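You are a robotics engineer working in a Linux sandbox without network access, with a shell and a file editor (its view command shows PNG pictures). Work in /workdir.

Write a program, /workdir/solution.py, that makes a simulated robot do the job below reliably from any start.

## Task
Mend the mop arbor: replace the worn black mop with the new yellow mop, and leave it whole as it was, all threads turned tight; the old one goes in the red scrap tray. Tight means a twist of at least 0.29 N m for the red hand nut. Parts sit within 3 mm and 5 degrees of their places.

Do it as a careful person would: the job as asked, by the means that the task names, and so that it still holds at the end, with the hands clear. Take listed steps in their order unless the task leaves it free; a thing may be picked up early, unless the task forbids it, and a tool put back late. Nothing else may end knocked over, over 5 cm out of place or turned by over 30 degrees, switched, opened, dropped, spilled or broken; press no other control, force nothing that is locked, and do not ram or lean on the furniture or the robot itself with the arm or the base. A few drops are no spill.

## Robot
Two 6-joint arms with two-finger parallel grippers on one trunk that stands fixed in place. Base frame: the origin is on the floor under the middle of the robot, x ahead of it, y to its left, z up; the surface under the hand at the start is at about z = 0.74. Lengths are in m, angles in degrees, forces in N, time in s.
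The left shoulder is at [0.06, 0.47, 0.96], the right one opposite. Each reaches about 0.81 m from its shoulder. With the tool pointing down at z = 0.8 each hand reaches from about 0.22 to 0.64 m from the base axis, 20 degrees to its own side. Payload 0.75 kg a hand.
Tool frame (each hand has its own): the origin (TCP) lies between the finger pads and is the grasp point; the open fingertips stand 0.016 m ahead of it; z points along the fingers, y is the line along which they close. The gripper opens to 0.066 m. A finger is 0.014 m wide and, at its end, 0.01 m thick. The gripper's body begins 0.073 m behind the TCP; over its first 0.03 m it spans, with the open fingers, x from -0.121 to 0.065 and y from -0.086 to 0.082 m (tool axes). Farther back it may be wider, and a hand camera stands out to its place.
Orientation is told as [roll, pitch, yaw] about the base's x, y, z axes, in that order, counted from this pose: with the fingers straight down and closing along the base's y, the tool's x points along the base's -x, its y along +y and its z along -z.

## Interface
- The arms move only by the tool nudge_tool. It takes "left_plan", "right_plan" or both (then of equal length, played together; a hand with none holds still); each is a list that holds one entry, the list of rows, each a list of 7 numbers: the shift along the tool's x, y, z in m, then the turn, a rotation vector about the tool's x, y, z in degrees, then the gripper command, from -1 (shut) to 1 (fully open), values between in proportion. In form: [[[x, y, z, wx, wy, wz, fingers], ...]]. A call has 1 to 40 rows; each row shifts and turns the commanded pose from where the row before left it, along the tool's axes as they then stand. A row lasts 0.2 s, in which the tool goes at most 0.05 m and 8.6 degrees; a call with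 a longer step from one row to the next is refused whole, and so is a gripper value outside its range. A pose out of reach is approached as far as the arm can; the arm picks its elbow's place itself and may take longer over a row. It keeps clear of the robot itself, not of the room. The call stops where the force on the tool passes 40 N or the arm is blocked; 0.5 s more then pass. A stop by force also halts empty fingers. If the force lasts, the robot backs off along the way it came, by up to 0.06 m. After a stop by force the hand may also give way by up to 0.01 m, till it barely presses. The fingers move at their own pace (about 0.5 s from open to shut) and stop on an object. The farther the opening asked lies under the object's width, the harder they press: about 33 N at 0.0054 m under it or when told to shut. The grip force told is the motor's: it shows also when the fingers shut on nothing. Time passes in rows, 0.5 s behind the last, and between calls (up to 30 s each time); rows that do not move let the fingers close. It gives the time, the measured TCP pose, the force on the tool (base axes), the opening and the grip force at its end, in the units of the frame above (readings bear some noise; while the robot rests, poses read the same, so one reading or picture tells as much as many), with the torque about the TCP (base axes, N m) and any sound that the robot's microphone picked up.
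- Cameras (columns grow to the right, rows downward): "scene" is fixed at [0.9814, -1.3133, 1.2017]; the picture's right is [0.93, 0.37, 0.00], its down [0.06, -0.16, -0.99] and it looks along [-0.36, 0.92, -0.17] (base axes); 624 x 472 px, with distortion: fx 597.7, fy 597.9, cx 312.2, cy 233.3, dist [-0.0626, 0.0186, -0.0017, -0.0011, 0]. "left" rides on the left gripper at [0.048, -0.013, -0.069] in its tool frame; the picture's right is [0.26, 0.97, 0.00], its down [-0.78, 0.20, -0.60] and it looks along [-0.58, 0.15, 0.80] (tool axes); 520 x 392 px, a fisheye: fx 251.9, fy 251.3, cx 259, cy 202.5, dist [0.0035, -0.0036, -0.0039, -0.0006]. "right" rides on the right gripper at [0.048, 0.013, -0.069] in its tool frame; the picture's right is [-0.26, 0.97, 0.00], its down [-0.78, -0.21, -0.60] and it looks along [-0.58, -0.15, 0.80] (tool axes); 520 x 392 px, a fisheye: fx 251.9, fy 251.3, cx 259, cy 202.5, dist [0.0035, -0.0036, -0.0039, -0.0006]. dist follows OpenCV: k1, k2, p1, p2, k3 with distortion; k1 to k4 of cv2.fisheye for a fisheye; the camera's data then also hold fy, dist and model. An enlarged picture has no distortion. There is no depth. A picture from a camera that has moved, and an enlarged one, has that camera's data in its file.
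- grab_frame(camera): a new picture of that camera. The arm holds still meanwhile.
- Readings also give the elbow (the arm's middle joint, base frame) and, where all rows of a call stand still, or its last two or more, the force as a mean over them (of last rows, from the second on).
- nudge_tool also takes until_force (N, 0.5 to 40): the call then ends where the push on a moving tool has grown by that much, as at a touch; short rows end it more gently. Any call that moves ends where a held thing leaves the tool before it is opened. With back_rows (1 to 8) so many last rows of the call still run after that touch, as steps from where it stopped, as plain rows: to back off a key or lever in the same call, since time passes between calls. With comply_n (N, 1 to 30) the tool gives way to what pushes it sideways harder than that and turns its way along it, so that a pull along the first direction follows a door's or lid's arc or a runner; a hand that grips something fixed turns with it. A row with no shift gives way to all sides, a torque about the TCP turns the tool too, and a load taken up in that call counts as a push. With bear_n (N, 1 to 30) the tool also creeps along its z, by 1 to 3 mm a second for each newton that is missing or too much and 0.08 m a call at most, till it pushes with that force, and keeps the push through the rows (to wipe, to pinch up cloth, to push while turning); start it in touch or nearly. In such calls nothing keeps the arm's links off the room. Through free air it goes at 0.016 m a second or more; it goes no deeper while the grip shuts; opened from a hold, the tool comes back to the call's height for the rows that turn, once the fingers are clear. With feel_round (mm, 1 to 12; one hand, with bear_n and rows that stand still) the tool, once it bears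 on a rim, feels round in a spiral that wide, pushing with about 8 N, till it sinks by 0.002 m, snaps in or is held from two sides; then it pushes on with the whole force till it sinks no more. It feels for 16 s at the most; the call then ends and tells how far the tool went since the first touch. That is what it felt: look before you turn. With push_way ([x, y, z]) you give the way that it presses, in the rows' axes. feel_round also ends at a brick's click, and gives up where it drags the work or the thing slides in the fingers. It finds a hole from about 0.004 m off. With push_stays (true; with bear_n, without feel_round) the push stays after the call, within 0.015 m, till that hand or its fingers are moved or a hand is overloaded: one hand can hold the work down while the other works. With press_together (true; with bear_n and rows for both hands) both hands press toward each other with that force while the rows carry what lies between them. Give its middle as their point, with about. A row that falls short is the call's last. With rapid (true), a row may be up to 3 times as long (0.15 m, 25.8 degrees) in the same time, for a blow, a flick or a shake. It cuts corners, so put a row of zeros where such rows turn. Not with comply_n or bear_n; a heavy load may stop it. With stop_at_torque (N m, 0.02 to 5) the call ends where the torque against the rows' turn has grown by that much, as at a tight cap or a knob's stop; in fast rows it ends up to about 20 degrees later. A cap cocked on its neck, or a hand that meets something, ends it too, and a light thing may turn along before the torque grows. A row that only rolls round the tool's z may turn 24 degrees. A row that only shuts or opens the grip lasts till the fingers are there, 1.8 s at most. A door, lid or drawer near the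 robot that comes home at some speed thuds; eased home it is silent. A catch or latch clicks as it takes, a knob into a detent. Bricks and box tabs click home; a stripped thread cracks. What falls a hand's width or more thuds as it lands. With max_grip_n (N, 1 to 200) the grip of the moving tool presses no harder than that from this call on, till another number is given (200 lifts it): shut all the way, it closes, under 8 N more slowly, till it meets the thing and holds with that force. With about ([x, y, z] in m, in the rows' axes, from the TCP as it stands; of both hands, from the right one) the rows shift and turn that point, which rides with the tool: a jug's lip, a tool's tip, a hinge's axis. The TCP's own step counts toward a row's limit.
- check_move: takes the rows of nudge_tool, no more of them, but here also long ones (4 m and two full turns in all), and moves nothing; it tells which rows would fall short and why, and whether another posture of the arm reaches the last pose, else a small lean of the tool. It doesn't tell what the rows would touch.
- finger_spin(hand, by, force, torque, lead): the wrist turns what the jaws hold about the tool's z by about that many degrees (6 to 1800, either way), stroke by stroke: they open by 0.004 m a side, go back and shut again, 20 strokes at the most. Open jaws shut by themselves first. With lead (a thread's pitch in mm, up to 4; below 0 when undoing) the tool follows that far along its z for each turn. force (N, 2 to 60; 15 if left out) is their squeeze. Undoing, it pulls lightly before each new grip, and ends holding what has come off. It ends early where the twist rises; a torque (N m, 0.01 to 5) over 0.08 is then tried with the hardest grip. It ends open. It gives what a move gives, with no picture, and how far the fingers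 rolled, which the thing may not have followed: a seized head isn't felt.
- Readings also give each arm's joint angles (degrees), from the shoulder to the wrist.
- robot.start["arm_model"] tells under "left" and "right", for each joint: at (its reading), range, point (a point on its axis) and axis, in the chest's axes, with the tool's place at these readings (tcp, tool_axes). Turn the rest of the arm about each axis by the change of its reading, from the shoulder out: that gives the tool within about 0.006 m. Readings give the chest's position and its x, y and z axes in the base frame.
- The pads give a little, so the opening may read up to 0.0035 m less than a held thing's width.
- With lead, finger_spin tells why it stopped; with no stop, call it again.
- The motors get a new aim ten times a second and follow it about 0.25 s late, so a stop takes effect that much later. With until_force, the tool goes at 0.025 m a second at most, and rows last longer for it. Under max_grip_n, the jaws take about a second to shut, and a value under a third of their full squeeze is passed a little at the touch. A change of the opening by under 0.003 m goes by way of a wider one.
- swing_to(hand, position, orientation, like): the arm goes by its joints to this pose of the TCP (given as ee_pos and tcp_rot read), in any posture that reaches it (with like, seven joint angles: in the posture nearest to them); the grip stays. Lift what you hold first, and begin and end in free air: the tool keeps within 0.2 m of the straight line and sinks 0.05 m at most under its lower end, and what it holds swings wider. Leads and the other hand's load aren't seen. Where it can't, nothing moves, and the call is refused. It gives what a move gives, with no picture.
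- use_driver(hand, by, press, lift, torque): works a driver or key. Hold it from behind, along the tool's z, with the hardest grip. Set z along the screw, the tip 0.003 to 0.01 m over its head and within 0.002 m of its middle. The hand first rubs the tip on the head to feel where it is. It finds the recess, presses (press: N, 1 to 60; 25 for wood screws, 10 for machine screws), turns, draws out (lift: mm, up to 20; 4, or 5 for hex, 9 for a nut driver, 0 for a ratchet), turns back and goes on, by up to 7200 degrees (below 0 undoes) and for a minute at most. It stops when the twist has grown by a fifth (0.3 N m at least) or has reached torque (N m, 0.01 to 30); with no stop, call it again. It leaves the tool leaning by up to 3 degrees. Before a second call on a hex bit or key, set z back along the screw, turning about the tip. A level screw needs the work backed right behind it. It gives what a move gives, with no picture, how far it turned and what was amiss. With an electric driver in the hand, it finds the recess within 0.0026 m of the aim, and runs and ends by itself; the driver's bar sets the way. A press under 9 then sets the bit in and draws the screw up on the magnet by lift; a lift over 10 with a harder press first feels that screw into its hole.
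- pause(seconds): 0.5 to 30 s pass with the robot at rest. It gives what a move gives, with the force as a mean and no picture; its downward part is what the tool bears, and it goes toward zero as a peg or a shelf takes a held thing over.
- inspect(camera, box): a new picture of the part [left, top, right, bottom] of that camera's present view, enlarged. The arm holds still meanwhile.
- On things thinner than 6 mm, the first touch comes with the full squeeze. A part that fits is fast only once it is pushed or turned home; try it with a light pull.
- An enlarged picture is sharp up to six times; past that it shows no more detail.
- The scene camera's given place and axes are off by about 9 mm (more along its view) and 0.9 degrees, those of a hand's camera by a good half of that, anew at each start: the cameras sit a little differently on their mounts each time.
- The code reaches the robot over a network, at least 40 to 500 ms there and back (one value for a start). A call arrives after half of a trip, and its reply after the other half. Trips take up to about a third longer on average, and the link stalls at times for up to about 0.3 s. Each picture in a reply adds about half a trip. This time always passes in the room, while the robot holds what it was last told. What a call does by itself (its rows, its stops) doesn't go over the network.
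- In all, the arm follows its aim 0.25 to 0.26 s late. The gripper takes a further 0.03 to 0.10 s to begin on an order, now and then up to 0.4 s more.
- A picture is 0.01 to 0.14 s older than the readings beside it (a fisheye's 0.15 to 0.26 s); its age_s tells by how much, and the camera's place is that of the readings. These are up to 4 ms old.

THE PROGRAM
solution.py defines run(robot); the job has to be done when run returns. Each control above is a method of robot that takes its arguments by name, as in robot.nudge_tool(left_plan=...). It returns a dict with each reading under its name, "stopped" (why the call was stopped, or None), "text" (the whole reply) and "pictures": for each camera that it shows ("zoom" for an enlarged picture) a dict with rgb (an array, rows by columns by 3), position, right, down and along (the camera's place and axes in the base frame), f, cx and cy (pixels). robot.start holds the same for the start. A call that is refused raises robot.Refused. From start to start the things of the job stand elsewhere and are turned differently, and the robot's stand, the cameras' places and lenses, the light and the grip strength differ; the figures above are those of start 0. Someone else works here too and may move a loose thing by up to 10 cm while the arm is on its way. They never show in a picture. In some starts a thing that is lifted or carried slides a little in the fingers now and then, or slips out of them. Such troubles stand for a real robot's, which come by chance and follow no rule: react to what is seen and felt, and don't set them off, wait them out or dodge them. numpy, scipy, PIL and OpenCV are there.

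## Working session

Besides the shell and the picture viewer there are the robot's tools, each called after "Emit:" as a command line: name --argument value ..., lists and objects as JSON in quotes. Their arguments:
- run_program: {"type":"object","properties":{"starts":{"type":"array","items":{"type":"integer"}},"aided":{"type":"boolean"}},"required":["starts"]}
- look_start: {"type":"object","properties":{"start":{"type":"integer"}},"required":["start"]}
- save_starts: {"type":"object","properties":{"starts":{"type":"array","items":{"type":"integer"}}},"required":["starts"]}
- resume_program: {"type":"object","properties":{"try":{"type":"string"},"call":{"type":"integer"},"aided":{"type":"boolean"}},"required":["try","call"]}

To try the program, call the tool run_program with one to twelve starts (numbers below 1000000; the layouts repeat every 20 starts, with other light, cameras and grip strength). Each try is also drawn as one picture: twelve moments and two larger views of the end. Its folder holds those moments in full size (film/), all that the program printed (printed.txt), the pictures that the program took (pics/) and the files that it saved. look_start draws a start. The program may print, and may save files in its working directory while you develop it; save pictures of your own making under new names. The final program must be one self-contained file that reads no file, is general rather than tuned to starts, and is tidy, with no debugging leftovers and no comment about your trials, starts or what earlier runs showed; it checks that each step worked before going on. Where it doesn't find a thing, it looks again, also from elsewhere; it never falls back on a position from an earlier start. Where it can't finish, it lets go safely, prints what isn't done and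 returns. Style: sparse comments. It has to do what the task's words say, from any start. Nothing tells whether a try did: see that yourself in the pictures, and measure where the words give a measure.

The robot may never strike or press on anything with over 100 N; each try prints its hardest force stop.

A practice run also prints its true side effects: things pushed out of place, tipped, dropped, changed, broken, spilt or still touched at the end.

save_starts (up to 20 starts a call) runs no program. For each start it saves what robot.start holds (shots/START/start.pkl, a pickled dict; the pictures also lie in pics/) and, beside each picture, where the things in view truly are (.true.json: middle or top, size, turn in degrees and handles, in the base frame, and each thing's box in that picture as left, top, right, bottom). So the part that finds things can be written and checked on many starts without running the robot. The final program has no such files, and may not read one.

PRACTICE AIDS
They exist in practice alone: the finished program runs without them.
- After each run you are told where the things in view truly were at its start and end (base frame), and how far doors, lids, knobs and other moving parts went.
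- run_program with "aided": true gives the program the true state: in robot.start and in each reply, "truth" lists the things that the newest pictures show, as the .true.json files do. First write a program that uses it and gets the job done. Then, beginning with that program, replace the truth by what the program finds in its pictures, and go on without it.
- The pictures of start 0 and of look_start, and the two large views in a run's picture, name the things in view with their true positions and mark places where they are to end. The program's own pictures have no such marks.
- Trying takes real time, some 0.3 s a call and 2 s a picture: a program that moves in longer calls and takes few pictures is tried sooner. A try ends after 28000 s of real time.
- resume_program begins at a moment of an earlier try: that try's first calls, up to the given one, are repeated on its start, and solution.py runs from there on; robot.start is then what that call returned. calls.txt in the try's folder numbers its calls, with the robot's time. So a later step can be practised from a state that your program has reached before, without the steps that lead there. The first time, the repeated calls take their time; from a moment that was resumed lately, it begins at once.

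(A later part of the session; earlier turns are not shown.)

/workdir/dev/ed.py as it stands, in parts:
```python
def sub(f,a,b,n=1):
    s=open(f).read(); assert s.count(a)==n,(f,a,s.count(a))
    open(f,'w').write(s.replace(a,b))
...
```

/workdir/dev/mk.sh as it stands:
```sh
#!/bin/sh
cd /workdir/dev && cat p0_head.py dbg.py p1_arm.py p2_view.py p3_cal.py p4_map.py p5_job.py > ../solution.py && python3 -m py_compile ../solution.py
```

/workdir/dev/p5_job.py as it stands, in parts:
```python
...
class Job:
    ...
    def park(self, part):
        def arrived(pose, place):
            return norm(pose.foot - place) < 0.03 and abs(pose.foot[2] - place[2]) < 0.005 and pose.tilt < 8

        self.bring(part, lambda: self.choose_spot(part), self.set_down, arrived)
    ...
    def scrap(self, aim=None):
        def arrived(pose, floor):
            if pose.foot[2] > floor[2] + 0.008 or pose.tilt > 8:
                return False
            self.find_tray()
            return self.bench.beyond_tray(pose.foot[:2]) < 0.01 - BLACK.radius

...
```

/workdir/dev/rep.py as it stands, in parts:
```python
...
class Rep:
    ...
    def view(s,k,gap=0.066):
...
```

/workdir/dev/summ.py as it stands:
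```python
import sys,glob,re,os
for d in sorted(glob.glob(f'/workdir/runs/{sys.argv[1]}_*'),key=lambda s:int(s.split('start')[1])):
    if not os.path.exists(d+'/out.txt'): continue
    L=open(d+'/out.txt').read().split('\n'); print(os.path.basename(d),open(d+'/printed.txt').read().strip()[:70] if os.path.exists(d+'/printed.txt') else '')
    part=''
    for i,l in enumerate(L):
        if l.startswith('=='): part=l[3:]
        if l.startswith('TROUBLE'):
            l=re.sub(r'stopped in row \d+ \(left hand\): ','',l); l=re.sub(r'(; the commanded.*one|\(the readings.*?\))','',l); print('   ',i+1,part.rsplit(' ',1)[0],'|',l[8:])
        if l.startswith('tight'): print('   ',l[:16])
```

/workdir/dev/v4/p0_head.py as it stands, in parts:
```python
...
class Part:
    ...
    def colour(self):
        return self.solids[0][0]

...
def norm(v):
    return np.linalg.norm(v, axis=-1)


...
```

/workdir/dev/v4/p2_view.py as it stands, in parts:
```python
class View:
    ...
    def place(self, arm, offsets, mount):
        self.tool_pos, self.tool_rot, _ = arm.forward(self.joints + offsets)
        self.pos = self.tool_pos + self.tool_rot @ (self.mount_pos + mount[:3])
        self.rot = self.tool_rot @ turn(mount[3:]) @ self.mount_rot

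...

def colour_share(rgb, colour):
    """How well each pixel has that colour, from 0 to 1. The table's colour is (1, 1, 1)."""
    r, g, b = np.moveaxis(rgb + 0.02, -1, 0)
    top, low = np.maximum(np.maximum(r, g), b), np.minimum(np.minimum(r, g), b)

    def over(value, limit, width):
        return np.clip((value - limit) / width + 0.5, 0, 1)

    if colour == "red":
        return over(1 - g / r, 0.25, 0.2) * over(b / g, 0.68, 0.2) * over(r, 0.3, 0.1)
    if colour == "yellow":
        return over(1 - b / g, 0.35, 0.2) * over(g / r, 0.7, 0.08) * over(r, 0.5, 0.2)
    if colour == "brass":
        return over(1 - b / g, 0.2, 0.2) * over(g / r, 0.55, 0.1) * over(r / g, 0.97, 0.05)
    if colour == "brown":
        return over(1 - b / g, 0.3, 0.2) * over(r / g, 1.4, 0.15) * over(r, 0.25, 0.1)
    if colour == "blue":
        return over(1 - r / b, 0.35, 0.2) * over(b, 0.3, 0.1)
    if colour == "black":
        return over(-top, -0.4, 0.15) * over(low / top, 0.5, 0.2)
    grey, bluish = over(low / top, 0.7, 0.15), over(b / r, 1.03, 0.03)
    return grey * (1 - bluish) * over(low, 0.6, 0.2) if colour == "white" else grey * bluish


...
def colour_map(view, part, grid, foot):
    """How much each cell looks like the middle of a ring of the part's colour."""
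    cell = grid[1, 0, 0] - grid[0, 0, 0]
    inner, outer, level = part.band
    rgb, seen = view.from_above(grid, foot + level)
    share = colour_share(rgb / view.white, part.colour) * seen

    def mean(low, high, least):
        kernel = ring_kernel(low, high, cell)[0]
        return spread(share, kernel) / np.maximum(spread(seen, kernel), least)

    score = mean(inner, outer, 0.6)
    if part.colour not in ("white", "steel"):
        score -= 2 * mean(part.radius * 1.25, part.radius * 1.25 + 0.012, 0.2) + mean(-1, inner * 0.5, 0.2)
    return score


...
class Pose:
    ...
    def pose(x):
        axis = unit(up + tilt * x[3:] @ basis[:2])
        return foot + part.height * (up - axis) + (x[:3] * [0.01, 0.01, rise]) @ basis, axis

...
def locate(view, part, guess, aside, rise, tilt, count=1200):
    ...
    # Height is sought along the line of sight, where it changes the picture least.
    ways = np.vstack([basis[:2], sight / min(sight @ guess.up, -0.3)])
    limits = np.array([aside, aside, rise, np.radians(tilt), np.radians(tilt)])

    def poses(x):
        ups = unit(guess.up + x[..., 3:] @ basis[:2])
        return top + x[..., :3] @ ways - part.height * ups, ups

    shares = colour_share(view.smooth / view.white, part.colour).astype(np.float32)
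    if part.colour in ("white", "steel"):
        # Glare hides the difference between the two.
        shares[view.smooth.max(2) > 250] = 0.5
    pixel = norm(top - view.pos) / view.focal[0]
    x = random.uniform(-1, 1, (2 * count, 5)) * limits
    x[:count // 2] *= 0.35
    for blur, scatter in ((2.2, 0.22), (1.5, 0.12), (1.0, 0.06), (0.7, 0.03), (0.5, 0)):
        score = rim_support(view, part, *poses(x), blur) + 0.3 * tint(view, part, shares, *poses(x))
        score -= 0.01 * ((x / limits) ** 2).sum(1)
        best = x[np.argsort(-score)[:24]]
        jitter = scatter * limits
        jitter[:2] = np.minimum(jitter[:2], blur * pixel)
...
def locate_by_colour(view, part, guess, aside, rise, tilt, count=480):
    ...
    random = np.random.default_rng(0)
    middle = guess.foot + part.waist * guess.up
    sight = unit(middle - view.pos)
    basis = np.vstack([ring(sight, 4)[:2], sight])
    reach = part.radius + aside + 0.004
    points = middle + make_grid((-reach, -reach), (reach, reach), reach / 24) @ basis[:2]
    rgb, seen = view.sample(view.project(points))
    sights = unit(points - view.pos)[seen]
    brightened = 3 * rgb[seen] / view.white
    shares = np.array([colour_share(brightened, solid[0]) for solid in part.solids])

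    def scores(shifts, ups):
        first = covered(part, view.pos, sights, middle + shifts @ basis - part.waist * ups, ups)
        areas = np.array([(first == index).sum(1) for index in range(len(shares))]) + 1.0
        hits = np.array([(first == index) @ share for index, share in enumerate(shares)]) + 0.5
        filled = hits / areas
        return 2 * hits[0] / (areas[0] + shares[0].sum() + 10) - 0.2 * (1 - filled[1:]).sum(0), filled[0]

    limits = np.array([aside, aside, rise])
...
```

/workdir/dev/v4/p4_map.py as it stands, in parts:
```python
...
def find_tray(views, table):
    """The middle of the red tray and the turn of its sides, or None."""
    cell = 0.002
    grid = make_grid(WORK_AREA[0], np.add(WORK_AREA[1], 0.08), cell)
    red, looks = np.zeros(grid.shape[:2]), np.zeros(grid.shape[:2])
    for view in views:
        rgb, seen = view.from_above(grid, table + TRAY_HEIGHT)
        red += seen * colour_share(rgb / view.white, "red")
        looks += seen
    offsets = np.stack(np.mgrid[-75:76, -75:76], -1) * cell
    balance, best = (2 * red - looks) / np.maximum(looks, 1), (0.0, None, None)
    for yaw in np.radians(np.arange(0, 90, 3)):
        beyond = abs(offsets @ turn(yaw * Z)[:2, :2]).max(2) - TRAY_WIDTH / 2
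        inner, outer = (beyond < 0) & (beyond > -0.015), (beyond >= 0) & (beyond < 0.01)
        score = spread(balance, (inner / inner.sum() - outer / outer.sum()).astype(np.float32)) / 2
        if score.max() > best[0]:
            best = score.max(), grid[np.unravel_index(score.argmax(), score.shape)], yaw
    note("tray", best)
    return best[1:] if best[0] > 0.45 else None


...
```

```bash
cd /workdir/dev; grep -n "colour_share" p*.py; cat > /tmp/e.py <<'EOF'
from ed import *
sub('p2_view.py','''def colour_share(rgb, colour):
    """How well each pixel has that colour, from 0 to 1. The table's colour is (1, 1, 1)."""
    r, g, b = np.moveaxis(rgb + 0.02, -1, 0)
''','''def colour_share(rgb, white, colour):
    """How well each pixel has that colour, from 0 to 1; white is the table's colour."""
    r, g, b = np.moveaxis(rgb / white + 0.02, -1, 0)
''')
sub('p2_view.py','''    if colour == "brass":
        return over(1 - b / g, 0.2, 0.2) * over(g / r, 0.55, 0.1) * over(r / g, 0.97, 0.05)
    if colour == "brown":
        return over(1 - b / g, 0.3, 0.2) * over(r / g, 1.4, 0.15) * over(r, 0.25, 0.1)
''','')
sub('p2_view.py','''    grey, bluish = over(low / top, 0.7, 0.15), over(b / r, 1.03, 0.03)
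    return grey * (1 - bluish) * over(low, 0.6, 0.2) if colour == "white" else grey * bluish
''','''    # Glare turns brass pale yellow, and hides the difference between white and steel.
    glare = rgb.max(-1) > 250
    if colour == "brass":
        share = over(1 - b / g, 0.2, 0.2) * over(g / r, 0.55, 0.1) * over(r / g, 0.97, 0.05)
        return np.where(glare, over(-rgb[..., 2], -215, 40), share)
    grey, bluish = over(low / top, 0.7, 0.15), over(b / r, 1.03, 0.03)
    return np.where(glare, 0.5, grey * ((1 - bluish) * over(low, 0.6, 0.2) if colour == "white" else bluish))
''')
sub('p2_view.py','colour_share(rgb / view.white, part.colour)','colour_share(rgb, view.white, part.colour)',2)
sub('p2_view.py','''    shares = colour_share(view.smooth / view.white, part.colour).astype(np.float32)
    if part.colour in ("white", "steel"):
        # Glare hides the difference between the two.
        shares[view.smooth.max(2) > 250] = 0.5
''','''    shares = colour_share(view.smooth, view.white, part.colour).astype(np.float32)
''')
sub('p2_view.py','''    brightened = 3 * rgb[seen] / view.white
    shares = np.array([colour_share(brightened, solid[0]) for solid in part.solids])
''','''    # Against a dimmer white, the sides in shadow keep their colour too.
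    shares = np.array([colour_share(rgb[seen], view.white / 3, solid[0]) for solid in part.solids])
''')
sub('p4_map.py','colour_share(rgb / view.white, "red")','colour_share(rgb, view.white, "red")')
sub('p5_job.py','''            return norm(pose.foot - place) < 0.03 and abs(pose.foot[2] - place[2]) < 0.005 and pose.tilt < 8
''','''            return norm(pose.foot - place) < 0.03 and pose.foot[2] < place[2] + 0.009 and pose.tilt < 15
''')
sub('p5_job.py','pose.foot[2] > floor[2] + 0.008 or','pose.foot[2] > floor[2] + 0.01 or')
EOF
PYTHONPATH=. python3 /tmp/e.py; grep -n "colour_share" p*.py | wc -l; grep -n "BROWN\|\"brown\"" p*.py; grep -n "on_hub" p*.py; sed -n 14,100p ../runs/039_start50/out.txt | cut -c1-130 | grep -v "^slide\|tint 0.[0-3]" | sed -n '38,75p'
```

```text
p2_view.py:79:def colour_share(rgb, colour):
p2_view.py:120:    share = colour_share(rgb / view.white, part.colour) * seen
p2_view.py:283:    shares = colour_share(view.smooth / view.white, part.colour).astype(np.float32)
p2_view.py:332:    shares = np.array([colour_share(brightened, solid[0]) for solid in part.solids])
p2_view.py:361:    mask = seen & (colour_share(rgb / view.white, part.colour) > 0.5)
p4_map.py:26:        red += seen * colour_share(rgb / view.white, "red")
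6
p0_head.py:92:BROWN, BLUE, WHITE, YELLOW = map(mop, ("brown", "blue", "white", "yellow"))
p0_head.py:104:STACK = (BROWN, BLACK, BLUE, WHITE, FLANGE, COLLAR, NUT)
p4_map.py:103:            return [outline(other, self.places[other])[::3] for other in (YELLOW, BROWN)]
p5_job.py:413:        under = BROWN.radius + part.radius + 0.012 - bench.off_axis(pose)
p5_job.py:414:        if under > 0 and pose.foot[2] < bench.seat(BROWN)[2]:
p5_job.py:701:        if part not in stacked and bench.off_axis(bench.places[part]) > BROWN.radius + part.radius:
p2_view.py:224:    on_hub: bool = False
p5_job.py:123:            pose = replace(under, on_hub=True) if under.good and under.share > pose.share + 0.15 else pose
p5_job.py:724:            if pose.on_hub:
  see 29 collar [0.4684 0.2839 0.7299] tilt 20.0 share 0.39 tint 0.69 moved [  6.4   1.9 -12.7] 
  seec 29 collar [0.4684 0.2856 0.737 ] tilt 90.0 share 0.50 tint 0.63 moved [ 4.5  0.9 -5.6] 
  see 30 collar [0.6691 0.2935 0.74  ] tilt 1.4 share 0.72 tint 0.99 moved [ 7.1  3.5 -2.6] 
  see 30 collar [0.4738 0.291  0.7195] tilt 21.5 share 0.38 tint 0.64 moved [ 11.8   9.  -23.1] 
  seec 30 collar [0.467  0.2933 0.7334] tilt 36.9 share 0.53 tint 0.64 moved [ 3.   7.5 -9.2] 
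  seec 30 collar [0.6659 0.2914 0.744 ] tilt 4.4 share 0.89 tint 0.96 moved [4.2 1.9 1.4] 
  seec 31 collar [0.6657 0.2897 0.743 ] tilt 1.1 share 0.90 tint 0.97 moved [-0.2 -1.7 -1. ] 
  grip axes 50 28 -0.002
  see 32 collar [0.6635 0.2908 0.745 ] tilt 0.7 share 0.94 tint 1.00 moved [-2.2  1.1  2. ] 
spot collar [0.372  0.327  0.7426]
  grip axes 50 28 0.0004
  see 34 collar [0.6635 0.2908 0.745 ] tilt 0.4 share 0.93 tint 1.00 moved [-0.  0.  0.] 
  grip axes 50 28 0.0005
  see 35 collar [0.6634 0.2909 0.7454] tilt 0.3 share 0.97 tint 1.00 moved [-0.1  0.1  0.3] 
down [-0.5  0.8 -2. ] t 355.5 pos [0.6607 0.2881 0.7697] z [22.5 14.7] F [ 0.5 -0.2  0.3] gap 0.0659 q6 71 
  see 36 collar [0.6633 0.2909 0.7453] tilt 0.3 share 0.95 tint 1.00 moved [-0.2  0.  -0.1] 
down [-0.9  0.2 -2.9] t 363.3 pos [0.6609 0.2886 0.7705] z [22.5 14.9] F [-13.1   6.    1.5] gap 0.0659 q6 71 
  see 37 collar [0.6634 0.2908 0.7452] tilt 0.3 share 0.96 tint 1.00 moved [ 0.2 -0.2 -0. ] 
down [-1.1 -1.3 -2.2] t 372.2 pos [0.6613 0.2899 0.7698] z [22.2 15.2] F [-9.3  4.4  2.4] gap 0.0659 q6 71 
TROUBLE the fingers did not get round the collar 374.7 [0.6592 0.2909 0.7749]
== collar 2 379.1
  grip axes 50 28 0.0005
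  see 38 collar [0.6635 0.2907 0.7451] tilt 0.6 share 0.94 tint 1.00 moved [ 0.  -0.1  0. ] 
```

```bash
cd /workdir/dev; sh mk.sh
```

```text
(no output)
```

Emit:
run_program --starts '[49,1000,1001,1002,1003,1004,1005,1006,1007,1008,1009,1010]'

```text
start 49: the program ran to its end; ended at 950 s after 570 calls; force stops 0; side effects: none; picture: runs/040_start49/film.png
truly, at the start (base frame, m): brown arbor mop middle [0.347, 0.126, 0.781], turned -45.0 degrees; new yellow mop middle [0.342, 0.394, 0.751], turned 66.0 degrees; blue arbor mop middle [0.347, 0.126, 0.825], turned -45.0 degrees; white arbor mop middle [0.347, 0.126, 0.847], turned -45.0 degrees; steel clamp flange middle [0.347, 0.126, 0.864], turned -45.0 degrees; brass collar middle [0.347, 0.126, 0.876], turned -45.0 degrees; red hand nut middle [0.347, 0.126, 0.891], turned -45.0 degrees; worn black mop middle [0.347, 0.126, 0.803], turned -45.0 degrees; red scrap tray top [0.587, 0.084, 0.744], turned -45.0 degrees; red scrap tray middle [0.587, 0.084, 0.755], turned -45.0 degrees
truly, at the end (base frame, m): brown arbor mop middle [0.347, 0.126, 0.781], turned -45.0 degrees; new yellow mop middle [0.346, 0.126, 0.803], turned 27.0 degrees; blue arbor mop middle [0.347, 0.127, 0.825], turned 64.0 degrees; white arbor mop middle [0.346, 0.127, 0.847], turned -75.0 degrees; steel clamp flange middle [0.346, 0.127, 0.864], turned -53.0 degrees; brass collar middle [0.346, 0.127, 0.876], turned -38.0 degrees; red hand nut middle [0.347, 0.126, 0.891], turned -163.0 degrees; worn black mop middle [0.584, 0.085, 0.755], turned -30.0 degrees; red scrap tray top [0.587, 0.084, 0.744], turned -45.0 degrees; red scrap tray middle [0.587, 0.084, 0.755], turned -45.0 degrees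; leaflet middle [0.667, 0.447, 0.873], turned -45.0 degrees
The yellow mop is on, the nut is tight and the black mop is in the scrap tray.

start 1000: the program ran to its end; ended at 847 s after 596 calls; force stops 0; side effects: none; picture: runs/040_start1000/film.png
truly, at the start (base frame, m): brown arbor mop middle [0.347, 0.126, 0.781], turned -45.0 degrees; new yellow mop middle [0.302, 0.445, 0.751], turned -168.0 degrees; blue arbor mop middle [0.347, 0.126, 0.825], turned -45.0 degrees; white arbor mop middle [0.347, 0.126, 0.847], turned -45.0 degrees; steel clamp flange middle [0.347, 0.126, 0.864], turned -45.0 degrees; brass collar middle [0.347, 0.126, 0.876], turned -45.0 degrees; red hand nut middle [0.347, 0.126, 0.891], turned -45.0 degrees; worn black mop middle [0.347, 0.126, 0.803], turned -45.0 degrees; red scrap tray top [0.587, 0.084, 0.744], turned -45.0 degrees; red scrap tray middle [0.587, 0.084, 0.755], turned -45.0 degrees
truly, at the end (base frame, m): brown arbor mop middle [0.347, 0.126, 0.781], turned -45.0 degrees; new yellow mop middle [0.346, 0.126, 0.803], turned 157.0 degrees; blue arbor mop middle [0.346, 0.126, 0.825], turned -65.0 degrees; white arbor mop middle [0.347, 0.127, 0.847], turned -47.0 degrees; steel clamp flange middle [0.346, 0.127, 0.864], turned -134.0 degrees; brass collar middle [0.347, 0.126, 0.876], turned -42.0 degrees; red hand nut middle [0.347, 0.126, 0.891], turned -180.0 degrees; worn black mop middle [0.587, 0.085, 0.755], turned -31.0 degrees; red scrap tray top [0.587, 0.084, 0.744], turned -45.0 degrees; red scrap tray middle [0.587, 0.084, 0.755], turned -45.0 degrees; leaflet middle [0.642, 0.47, 0.873], turned -41.0 degrees
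The yellow mop is on, the nut is tight and the black mop is in the scrap tray.

start 1001: the program ran to its end; ended at 817 s after 571 calls; force stops 0; side effects: none; picture: runs/040_start1001/film.png
truly, at the start (base frame, m): brown arbor mop middle [0.347, 0.126, 0.781], turned -45.0 degrees; new yellow mop middle [0.288, 0.3, 0.751], turned 120.0 degrees; blue arbor mop middle [0.347, 0.126, 0.825], turned -45.0 degrees; white arbor mop middle [0.347, 0.126, 0.847], turned -45.0 degrees; steel clamp flange middle [0.347, 0.126, 0.864], turned -45.0 degrees; brass collar middle [0.347, 0.126, 0.876], turned -45.0 degrees; red hand nut middle [0.347, 0.126, 0.891], turned -45.0 degrees; worn black mop middle [0.347, 0.126, 0.803], turned -45.0 degrees; red scrap tray top [0.587, 0.084, 0.744], turned -45.0 degrees
truly, at the end (base frame, m): brown arbor mop middle [0.347, 0.126, 0.781], turned -45.0 degrees; new yellow mop middle [0.346, 0.126, 0.803], turned 86.0 degrees; blue arbor mop middle [0.346, 0.126, 0.825], turned -75.0 degrees; white arbor mop middle [0.347, 0.126, 0.847], turned -44.0 degrees; steel clamp flange middle [0.346, 0.126, 0.864], turned -14.0 degrees; brass collar middle [0.347, 0.125, 0.876], turned -65.0 degrees; red hand nut middle [0.347, 0.126, 0.891], turned -161.0 degrees; worn black mop middle [0.586, 0.084, 0.755], turned -31.0 degrees; red scrap tray top [0.587, 0.084, 0.744], turned -45.0 degrees; red scrap tray middle [0.587, 0.084, 0.755], turned -45.0 degrees; leaflet middle [0.667, 0.459, 0.873], turned -45.0 degrees
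The yellow mop is on, the nut is tight and the black mop is in the scrap tray.

start 1002: the program ran to its end; ended at 783 s after 564 calls; force stops 0; side effects: none; picture: runs/040_start1002/film.png
truly, at the start (base frame, m): brown arbor mop middle [0.347, 0.126, 0.781], turned -45.0 degrees; new yellow mop middle [0.305, 0.416, 0.751], turned -149.0 degrees; blue arbor mop middle [0.347, 0.126, 0.825], turned -45.0 degrees; white arbor mop middle [0.347, 0.126, 0.847], turned -45.0 degrees; steel clamp flange middle [0.347, 0.126, 0.864], turned -45.0 degrees; brass collar middle [0.347, 0.126, 0.876], turned -45.0 degrees; red hand nut middle [0.347, 0.126, 0.891], turned -45.0 degrees; worn black mop middle [0.347, 0.126, 0.803], turned -45.0 degrees; red scrap tray top [0.587, 0.084, 0.744], turned -45.0 degrees; red scrap tray middle [0.587, 0.084, 0.755], turned -45.0 degrees
truly, at the end (base frame, m): brown arbor mop middle [0.346, 0.126, 0.781], turned -45.0 degrees; new yellow mop middle [0.346, 0.126, 0.803], turned 173.0 degrees; blue arbor mop middle [0.347, 0.126, 0.825], turned -40.0 degrees; white arbor mop middle [0.346, 0.127, 0.847], turned -30.0 degrees; steel clamp flange middle [0.346, 0.127, 0.864], turned -55.0 degrees; brass collar middle [0.346, 0.126, 0.876], turned -45.0 degrees; red hand nut middle [0.347, 0.126, 0.891], turned -168.0 degrees; worn black mop middle [0.587, 0.083, 0.755], turned -30.0 degrees; red scrap tray top [0.587, 0.084, 0.744], turned -45.0 degrees; red scrap tray middle [0.587, 0.084, 0.755], turned -45.0 degrees; leaflet middle [0.658, 0.448, 0.873], turned -44.0 degrees
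The yellow mop is on, the nut is tight and the black mop is in the scrap tray.

start 1003: the program ran to its end; ended at 789 s after 559 calls; force stops 0; side effects: none; picture: runs/040_start1003/film.png
truly, at the start (base frame, m): brown arbor mop middle [0.347, 0.176, 0.781], turned -45.0 degrees; new yellow mop middle [0.316, 0.401, 0.751], turned 146.0 degrees; blue arbor mop middle [0.347, 0.176, 0.825], turned -45.0 degrees; white arbor mop middle [0.347, 0.176, 0.847], turned -45.0 degrees; steel clamp flange middle [0.347, 0.176, 0.864], turned -45.0 degrees; brass collar middle [0.347, 0.176, 0.876], turned -45.0 degrees; red hand nut middle [0.347, 0.176, 0.891], turned -45.0 degrees; worn black mop middle [0.347, 0.176, 0.803], turned -45.0 degrees; red scrap tray top [0.587, 0.134, 0.744], turned -45.0 degrees; leaflet middle [0.667, 0.497, 0.873], turned -45.0 degrees
truly, at the end (base frame, m): brown arbor mop middle [0.346, 0.175, 0.781], turned -45.0 degrees; new yellow mop middle [0.346, 0.176, 0.803], turned 115.0 degrees; blue arbor mop middle [0.346, 0.177, 0.825], turned 49.0 degrees; white arbor mop middle [0.347, 0.176, 0.847], turned -46.0 degrees; steel clamp flange middle [0.347, 0.177, 0.864], turned -62.0 degrees; brass collar middle [0.346, 0.177, 0.876], turned -55.0 degrees; red hand nut middle [0.347, 0.176, 0.891], turned -174.0 degrees; worn black mop middle [0.587, 0.135, 0.755], turned -27.0 degrees; red scrap tray top [0.587, 0.134, 0.744], turned -45.0 degrees; red scrap tray middle [0.587, 0.134, 0.755], turned -45.0 degrees; leaflet middle [0.667, 0.497, 0.873], turned -45.0 degrees
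The yellow mop is on, the nut is tight and the black mop is in the scrap tray.

start 1004: the program ran to its end; ended at 950 s after 573 calls; force stops 0; side effects: none; picture: runs/040_start1004/film.png
truly, at the start (base frame, m): brown arbor mop middle [0.347, 0.176, 0.781], turned -45.0 degrees; new yellow mop middle [0.286, 0.357, 0.751], turned -11.0 degrees; blue arbor mop middle [0.347, 0.176, 0.825], turned -45.0 degrees; white arbor mop middle [0.347, 0.176, 0.847], turned -45.0 degrees; steel clamp flange middle [0.347, 0.176, 0.864], turned -45.0 degrees; red hand nut middle [0.347, 0.176, 0.891], turned -45.0 degrees; worn black mop middle [0.347, 0.176, 0.803], turned -45.0 degrees; red scrap tray top [0.587, 0.134, 0.744], turned -45.0 degrees; leaflet middle [0.637, 0.509, 0.873], turned -43.0 degrees
truly, at the end (base frame, m): brown arbor mop middle [0.346, 0.175, 0.781], turned -45.0 degrees; new yellow mop middle [0.347, 0.176, 0.803], turned -51.0 degrees; blue arbor mop middle [0.346, 0.177, 0.825], turned -145.0 degrees; white arbor mop middle [0.347, 0.177, 0.847], turned -46.0 degrees; steel clamp flange middle [0.346, 0.175, 0.864], turned -45.0 degrees; brass collar middle [0.346, 0.177, 0.876], turned -56.0 degrees; red hand nut middle [0.347, 0.176, 0.891], turned 178.0 degrees; worn black mop middle [0.586, 0.131, 0.755], turned -33.0 degrees; red scrap tray top [0.587, 0.134, 0.744], turned -45.0 degrees; red scrap tray middle [0.587, 0.134, 0.755], turned -45.0 degrees; leaflet middle [0.637, 0.509, 0.873], turned -43.0 degrees
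The yellow mop is on, the nut is tight and the black mop is in the scrap tray.

start 1005: the program ran to its end; ended at 963 s after 631 calls; force stops 0; side effects: none; picture: runs/040_start1005/film.png
truly, at the start (base frame, m): brown arbor mop middle [0.347, 0.126, 0.781], turned -45.0 degrees; new yellow mop middle [0.313, 0.351, 0.751], turned -74.0 degrees; blue arbor mop middle [0.347, 0.126, 0.825], turned -45.0 degrees; white arbor mop middle [0.347, 0.126, 0.847], turned -45.0 degrees; steel clamp flange middle [0.347, 0.126, 0.864], turned -45.0 degrees; brass collar middle [0.347, 0.126, 0.876], turned -45.0 degrees; red hand nut middle [0.347, 0.126, 0.891], turned -45.0 degrees; worn black mop middle [0.347, 0.126, 0.803], turned -45.0 degrees; red scrap tray top [0.587, 0.084, 0.744], turned -45.0 degrees
truly, at the end (base frame, m): brown arbor mop middle [0.347, 0.126, 0.781], turned -45.0 degrees; new yellow mop middle [0.346, 0.126, 0.803], turned -99.0 degrees; blue arbor mop middle [0.346, 0.126, 0.825], turned 70.0 degrees; white arbor mop middle [0.346, 0.126, 0.847], turned -125.0 degrees; steel clamp flange middle [0.346, 0.126, 0.864], turned -64.0 degrees; brass collar middle [0.346, 0.126, 0.876], turned 156.0 degrees; red hand nut middle [0.347, 0.126, 0.891], turned 180.0 degrees; worn black mop middle [0.588, 0.086, 0.755], turned -31.0 degrees; red scrap tray top [0.587, 0.084, 0.744], turned -45.0 degrees; red scrap tray middle [0.587, 0.084, 0.755], turned -45.0 degrees; leaflet middle [0.665, 0.445, 0.873], turned -44.0 degrees
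The yellow mop is on, the nut is tight and the black mop is in the scrap tray.

start 1006: the program ran to its end; ended at 898 s after 613 calls; force stops 0; side effects: none; picture: runs/040_start1006/film.png
truly, at the start (base frame, m): brown arbor mop middle [0.347, 0.126, 0.781], turned -45.0 degrees; new yellow mop middle [0.289, 0.321, 0.751], turned 102.0 degrees; blue arbor mop middle [0.347, 0.126, 0.825], turned -45.0 degrees; white arbor mop middle [0.347, 0.126, 0.847], turned -45.0 degrees; steel clamp flange middle [0.347, 0.126, 0.864], turned -45.0 degrees; brass collar middle [0.347, 0.126, 0.876], turned -45.0 degrees; red hand nut middle [0.347, 0.126, 0.891], turned -45.0 degrees; worn black mop middle [0.347, 0.126, 0.803], turned -45.0 degrees; red scrap tray top [0.587, 0.084, 0.744], turned -45.0 degrees; leaflet middle [0.667, 0.447, 0.873], turned -45.0 degrees
truly, at the end (base frame, m): brown arbor mop middle [0.347, 0.126, 0.781], turned -45.0 degrees; new yellow mop middle [0.347, 0.126, 0.803], turned 52.0 degrees; blue arbor mop middle [0.347, 0.127, 0.825], turned -92.0 degrees; white arbor mop middle [0.346, 0.126, 0.847], turned -64.0 degrees; steel clamp flange middle [0.346, 0.127, 0.864], turned -14.0 degrees; brass collar middle [0.346, 0.127, 0.876], turned -44.0 degrees; red hand nut middle [0.347, 0.126, 0.891], turned 169.0 degrees; worn black mop middle [0.585, 0.083, 0.755], turned -32.0 degrees; red scrap tray top [0.587, 0.084, 0.744], turned -45.0 degrees; red scrap tray middle [0.587, 0.084, 0.755], turned -45.0 degrees; leaflet middle [0.667, 0.447, 0.873], turned -45.0 degrees
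The yellow mop is on, the nut is tight and the black mop is in the scrap tray.

start 1007: the program ran to its end; ended at 929 s after 564 calls; force stops 0; side effects: none; picture: runs/040_start1007/film.png
truly, at the start (base frame, m): brown arbor mop middle [0.347, 0.126, 0.781], turned -45.0 degrees; new yellow mop middle [0.297, 0.28, 0.751], turned -112.0 degrees; blue arbor mop middle [0.347, 0.126, 0.825], turned -45.0 degrees; white arbor mop middle [0.347, 0.126, 0.847], turned -45.0 degrees; steel clamp flange middle [0.347, 0.126, 0.864], turned -45.0 degrees; brass collar middle [0.347, 0.126, 0.876], turned -45.0 degrees; red hand nut middle [0.347, 0.126, 0.891], turned -45.0 degrees; worn black mop middle [0.347, 0.126, 0.803], turned -45.0 degrees; red scrap tray top [0.587, 0.084, 0.744], turned -45.0 degrees; red scrap tray middle [0.587, 0.084, 0.755], turned -45.0 degrees; leaflet middle [0.667, 0.447, 0.873], turned -45.0 degrees
truly, at the end (base frame, m): brown arbor mop middle [0.347, 0.126, 0.781], turned -45.0 degrees; new yellow mop middle [0.346, 0.126, 0.803], turned -144.0 degrees; blue arbor mop middle [0.346, 0.127, 0.825], turned -25.0 degrees; white arbor mop middle [0.347, 0.127, 0.847], turned -75.0 degrees; steel clamp flange middle [0.347, 0.126, 0.864], turned -65.0 degrees; brass collar middle [0.347, 0.127, 0.876], turned -65.0 degrees; red hand nut middle [0.347, 0.126, 0.891], turned 170.0 degrees; worn black mop middle [0.587, 0.084, 0.755], turned -31.0 degrees; red scrap tray top [0.587, 0.084, 0.744], turned -45.0 degrees; red scrap tray middle [0.587, 0.084, 0.755], turned -45.0 degrees; leaflet middle [0.667, 0.447, 0.873], turned -45.0 degrees
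The yellow mop is on, the nut is tight and the black mop is in the scrap tray.

start 1008: the program ran to its end; ended at 837 s after 561 calls; force stops 0; side effects: none; picture: runs/040_start1008/film.png
truly, at the start (base frame, m): brown arbor mop middle [0.347, 0.126, 0.781], turned -45.0 degrees; new yellow mop middle [0.304, 0.347, 0.751], turned 31.0 degrees; blue arbor mop middle [0.347, 0.126, 0.825], turned -45.0 degrees; white arbor mop middle [0.347, 0.126, 0.847], turned -45.0 degrees; steel clamp flange middle [0.347, 0.126, 0.864], turned -45.0 degrees; brass collar middle [0.347, 0.126, 0.876], turned -45.0 degrees; red hand nut middle [0.347, 0.126, 0.891], turned -45.0 degrees; worn black mop middle [0.347, 0.126, 0.803], turned -45.0 degrees; red scrap tray top [0.587, 0.084, 0.744], turned -45.0 degrees; red scrap tray middle [0.587, 0.084, 0.755], turned -45.0 degrees
truly, at the end (base frame, m): brown arbor mop middle [0.347, 0.126, 0.781], turned -45.0 degrees; new yellow mop middle [0.346, 0.126, 0.803], turned 7.0 degrees; blue arbor mop middle [0.347, 0.126, 0.825], turned 36.0 degrees; white arbor mop middle [0.346, 0.126, 0.847], turned -65.0 degrees; steel clamp flange middle [0.346, 0.127, 0.864], turned -43.0 degrees; brass collar middle [0.347, 0.126, 0.876], turned -44.0 degrees; red hand nut middle [0.347, 0.126, 0.891], turned -171.0 degrees; worn black mop middle [0.586, 0.085, 0.755], turned -30.0 degrees; red scrap tray top [0.587, 0.084, 0.744], turned -45.0 degrees; red scrap tray middle [0.587, 0.084, 0.755], turned -45.0 degrees; leaflet middle [0.654, 0.458, 0.873], turned -43.0 degrees
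The yellow mop is on, the nut is tight and the black mop is in the scrap tray.

start 1009: the program ran to its end; ended at 1134 s after 594 calls; force stops 0; side effects: none; picture: runs/040_start1009/film.png
truly, at the start (base frame, m): brown arbor mop middle [0.347, 0.126, 0.781], turned -45.0 degrees; new yellow mop middle [0.342, 0.394, 0.751], turned 66.0 degrees; blue arbor mop middle [0.347, 0.126, 0.825], turned -45.0 degrees; white arbor mop middle [0.347, 0.126, 0.847], turned -45.0 degrees; steel clamp flange middle [0.347, 0.126, 0.864], turned -45.0 degrees; brass collar middle [0.347, 0.126, 0.876], turned -45.0 degrees; red hand nut middle [0.347, 0.126, 0.891], turned -45.0 degrees; worn black mop middle [0.347, 0.126, 0.803], turned -45.0 degrees; red scrap tray top [0.587, 0.084, 0.744], turned -45.0 degrees; leaflet middle [0.667, 0.447, 0.873], turned -45.0 degrees
truly, at the end (base frame, m): brown arbor mop middle [0.347, 0.126, 0.781], turned -45.0 degrees; new yellow mop middle [0.347, 0.126, 0.803], turned 29.0 degrees; blue arbor mop middle [0.346, 0.127, 0.825], turned -26.0 degrees; white arbor mop middle [0.347, 0.127, 0.847], turned -75.0 degrees; steel clamp flange middle [0.346, 0.127, 0.864], turned -37.0 degrees; brass collar middle [0.347, 0.126, 0.876], turned -43.0 degrees; red hand nut middle [0.347, 0.126, 0.891], turned 179.0 degrees; worn black mop middle [0.584, 0.087, 0.755], turned -30.0 degrees; red scrap tray top [0.587, 0.084, 0.744], turned -45.0 degrees; red scrap tray middle [0.587, 0.084, 0.755], turned -45.0 degrees; leaflet middle [0.667, 0.447, 0.873], turned -45.0 degrees
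The yellow mop is on, the nut is tight and the black mop is in the scrap tray.

start 1010: the program ran to its end; ended at 859 s after 594 calls; force stops 0; side effects: none; picture: runs/040_start1010/film.png
truly, at the start (base frame, m): brown arbor mop middle [0.347, 0.126, 0.781], turned -45.0 degrees; new yellow mop middle [0.297, 0.433, 0.751], turned -92.0 degrees; blue arbor mop middle [0.347, 0.126, 0.825], turned -45.0 degrees; white arbor mop middle [0.347, 0.126, 0.847], turned -45.0 degrees; steel clamp flange middle [0.347, 0.126, 0.864], turned -45.0 degrees; brass collar middle [0.347, 0.126, 0.876], turned -45.0 degrees; red hand nut middle [0.347, 0.126, 0.891], turned -45.0 degrees; worn black mop middle [0.347, 0.126, 0.803], turned -45.0 degrees; red scrap tray top [0.587, 0.084, 0.744], turned -45.0 degrees; red scrap tray middle [0.587, 0.084, 0.755], turned -45.0 degrees
truly, at the end (base frame, m): brown arbor mop middle [0.346, 0.126, 0.781], turned -45.0 degrees; new yellow mop middle [0.346, 0.126, 0.803], turned -134.0 degrees; blue arbor mop middle [0.346, 0.127, 0.825], turned -136.0 degrees; white arbor mop middle [0.346, 0.125, 0.847], turned 162.0 degrees; steel clamp flange middle [0.347, 0.127, 0.864], turned -52.0 degrees; brass collar middle [0.346, 0.127, 0.876], turned -44.0 degrees; red hand nut middle [0.347, 0.126, 0.891], turned -167.0 degrees; worn black mop middle [0.587, 0.085, 0.755], turned -29.0 degrees; red scrap tray top [0.587, 0.084, 0.744], turned -45.0 degrees; red scrap tray middle [0.587, 0.084, 0.755], turned -45.0 degrees; leaflet middle [0.642, 0.474, 0.873], turned -47.0 degrees
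The yellow mop is on, the nut is tight and the black mop is in the scrap tray.
```

```bash
cd /workdir/runs; d=$(ls | tail -1 | cut -c1-3); python3 ../dev/summ.py $d; python3 ../dev/margins.py $d
```

```text
040_start49 The yellow mop is on, the nut is tight and the black mop is in the scr
    184 white mop 0 | the held thing left the tool 613.0 [0.2986 0.5638 0.7931]
    tight 0.67 0.10 
040_start1000 The yellow mop is on, the nut is tight and the black mop is in the scr
    136 yellow mop 0 | the held thing left the tool 442.9 [0.3106 0.4408 0.9524]
    tight 0.62 0.13 
040_start1001 The yellow mop is on, the nut is tight and the black mop is in the scr
    tight 0.60 0.12 
040_start1002 The yellow mop is on, the nut is tight and the black mop is in the scr
    tight 0.75 0.16 
040_start1003 The yellow mop is on, the nut is tight and the black mop is in the scr
    tight 0.67 0.16 
040_start1004 The yellow mop is on, the nut is tight and the black mop is in the scr
    tight 0.64 0.17 
040_start1005 The yellow mop is on, the nut is tight and the black mop is in the scr
    93 blue mop 0 | the blue mop has slipped 360.9 [0.3484 0.1279 0.8926]
    tight 0.64 0.16 
040_start1006 The yellow mop is on, the nut is tight and the black mop is in the scr
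    178 blue mop 0 | the blue mop needs a straighter grip 517.4 [0.2849 0.6644 0.8031]
    tight 0.71 0.17 
040_start1007 The yellow mop is on, the nut is tight and the black mop is in the scr
    tight 0.67 0.16 
040_start1008 The yellow mop is on, the nut is tight and the black mop is in the scr
    tight 0.74 0.13 
040_start1009 The yellow mop is on, the nut is tight and the black mop is in the scr
    234 collar 0 | the held thing left the tool 866.0 [0.4819 0.3812 0.9365]
    tight 0.64 0.13 
040_start1010 The yellow mop is on, the nut is tight and the black mop is in the scr
    186 white mop 0 | the held thing left the tool 553.9 [0.3182 0.6006 0.9181]
    tight 0.72 0.18 
('fit', 'blue mop') 12 dz [-0.5 -0.3 -0.2  0.   0.1] tilt [0.8 1.2] off 1.4 share 0.74 tint 0.98
('fit', 'clamp flange') 12 dz [-0.9 -0.5 -0.1  0.3  0.5] tilt [1.8 2.7] off 2.0 share 0.59 tint 0.59
('fit', 'collar') 12 dz [0.6 0.7 1.  1.5 1.5] tilt [0.4 2.1] off 2.4 share 0.71 tint 0.93
('fit', 'hand nut') 12 dz [-1.3 -0.9  0.4  1.5  1.8] tilt [0.6 1.1] off 0.6 share 0.59 tint 0.99
('fit', 'white mop') 12 dz [-1.2 -0.7 -0.3  0.2  0.4] tilt [1.2 1.8] off 1.3 share 0.66 tint 0.91
('fit', 'yellow mop') 12 dz [-0.5 -0.5 -0.2  0.2  0.2] tilt [0.9 2.5] off 0.9 share 0.7 tint 0.96
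('park', 'black mop') 12 dz [-3.2 -2.5 -0.6  1.   1.4] tilt [0.4 1.1] off 0.0 share 0.87 tint 0.56
('park', 'blue mop') 13 dz [-4.3 -3.5  0.2  2.   2.2] tilt [0.4 1.1] off 0.0 share 0.88 tint 0.99
('park', 'clamp flange') 12 dz [-4.2 -4.1 -1.2 -0.1  0.1] tilt [0.8 1.4] off 0.0 share 0.76 tint 0.85
('park', 'collar') 12 dz [-6.4 -5.9 -1.6 -0.2 -0.2] tilt [1.3 9.1] off 0.0 share 0.82 tint 1.0
('park', 'hand nut') 12 dz [-5.4 -4.7 -3.1 -2.4 -1.8] tilt [1.6 2.1] off 0.0 share 0.76 tint 1.0
('park', 'white mop') 12 dz [-1.  -0.8  0.6  1.5  1.6] tilt [0.4 1. ] off 0.0 share 0.8 tint 0.96
```

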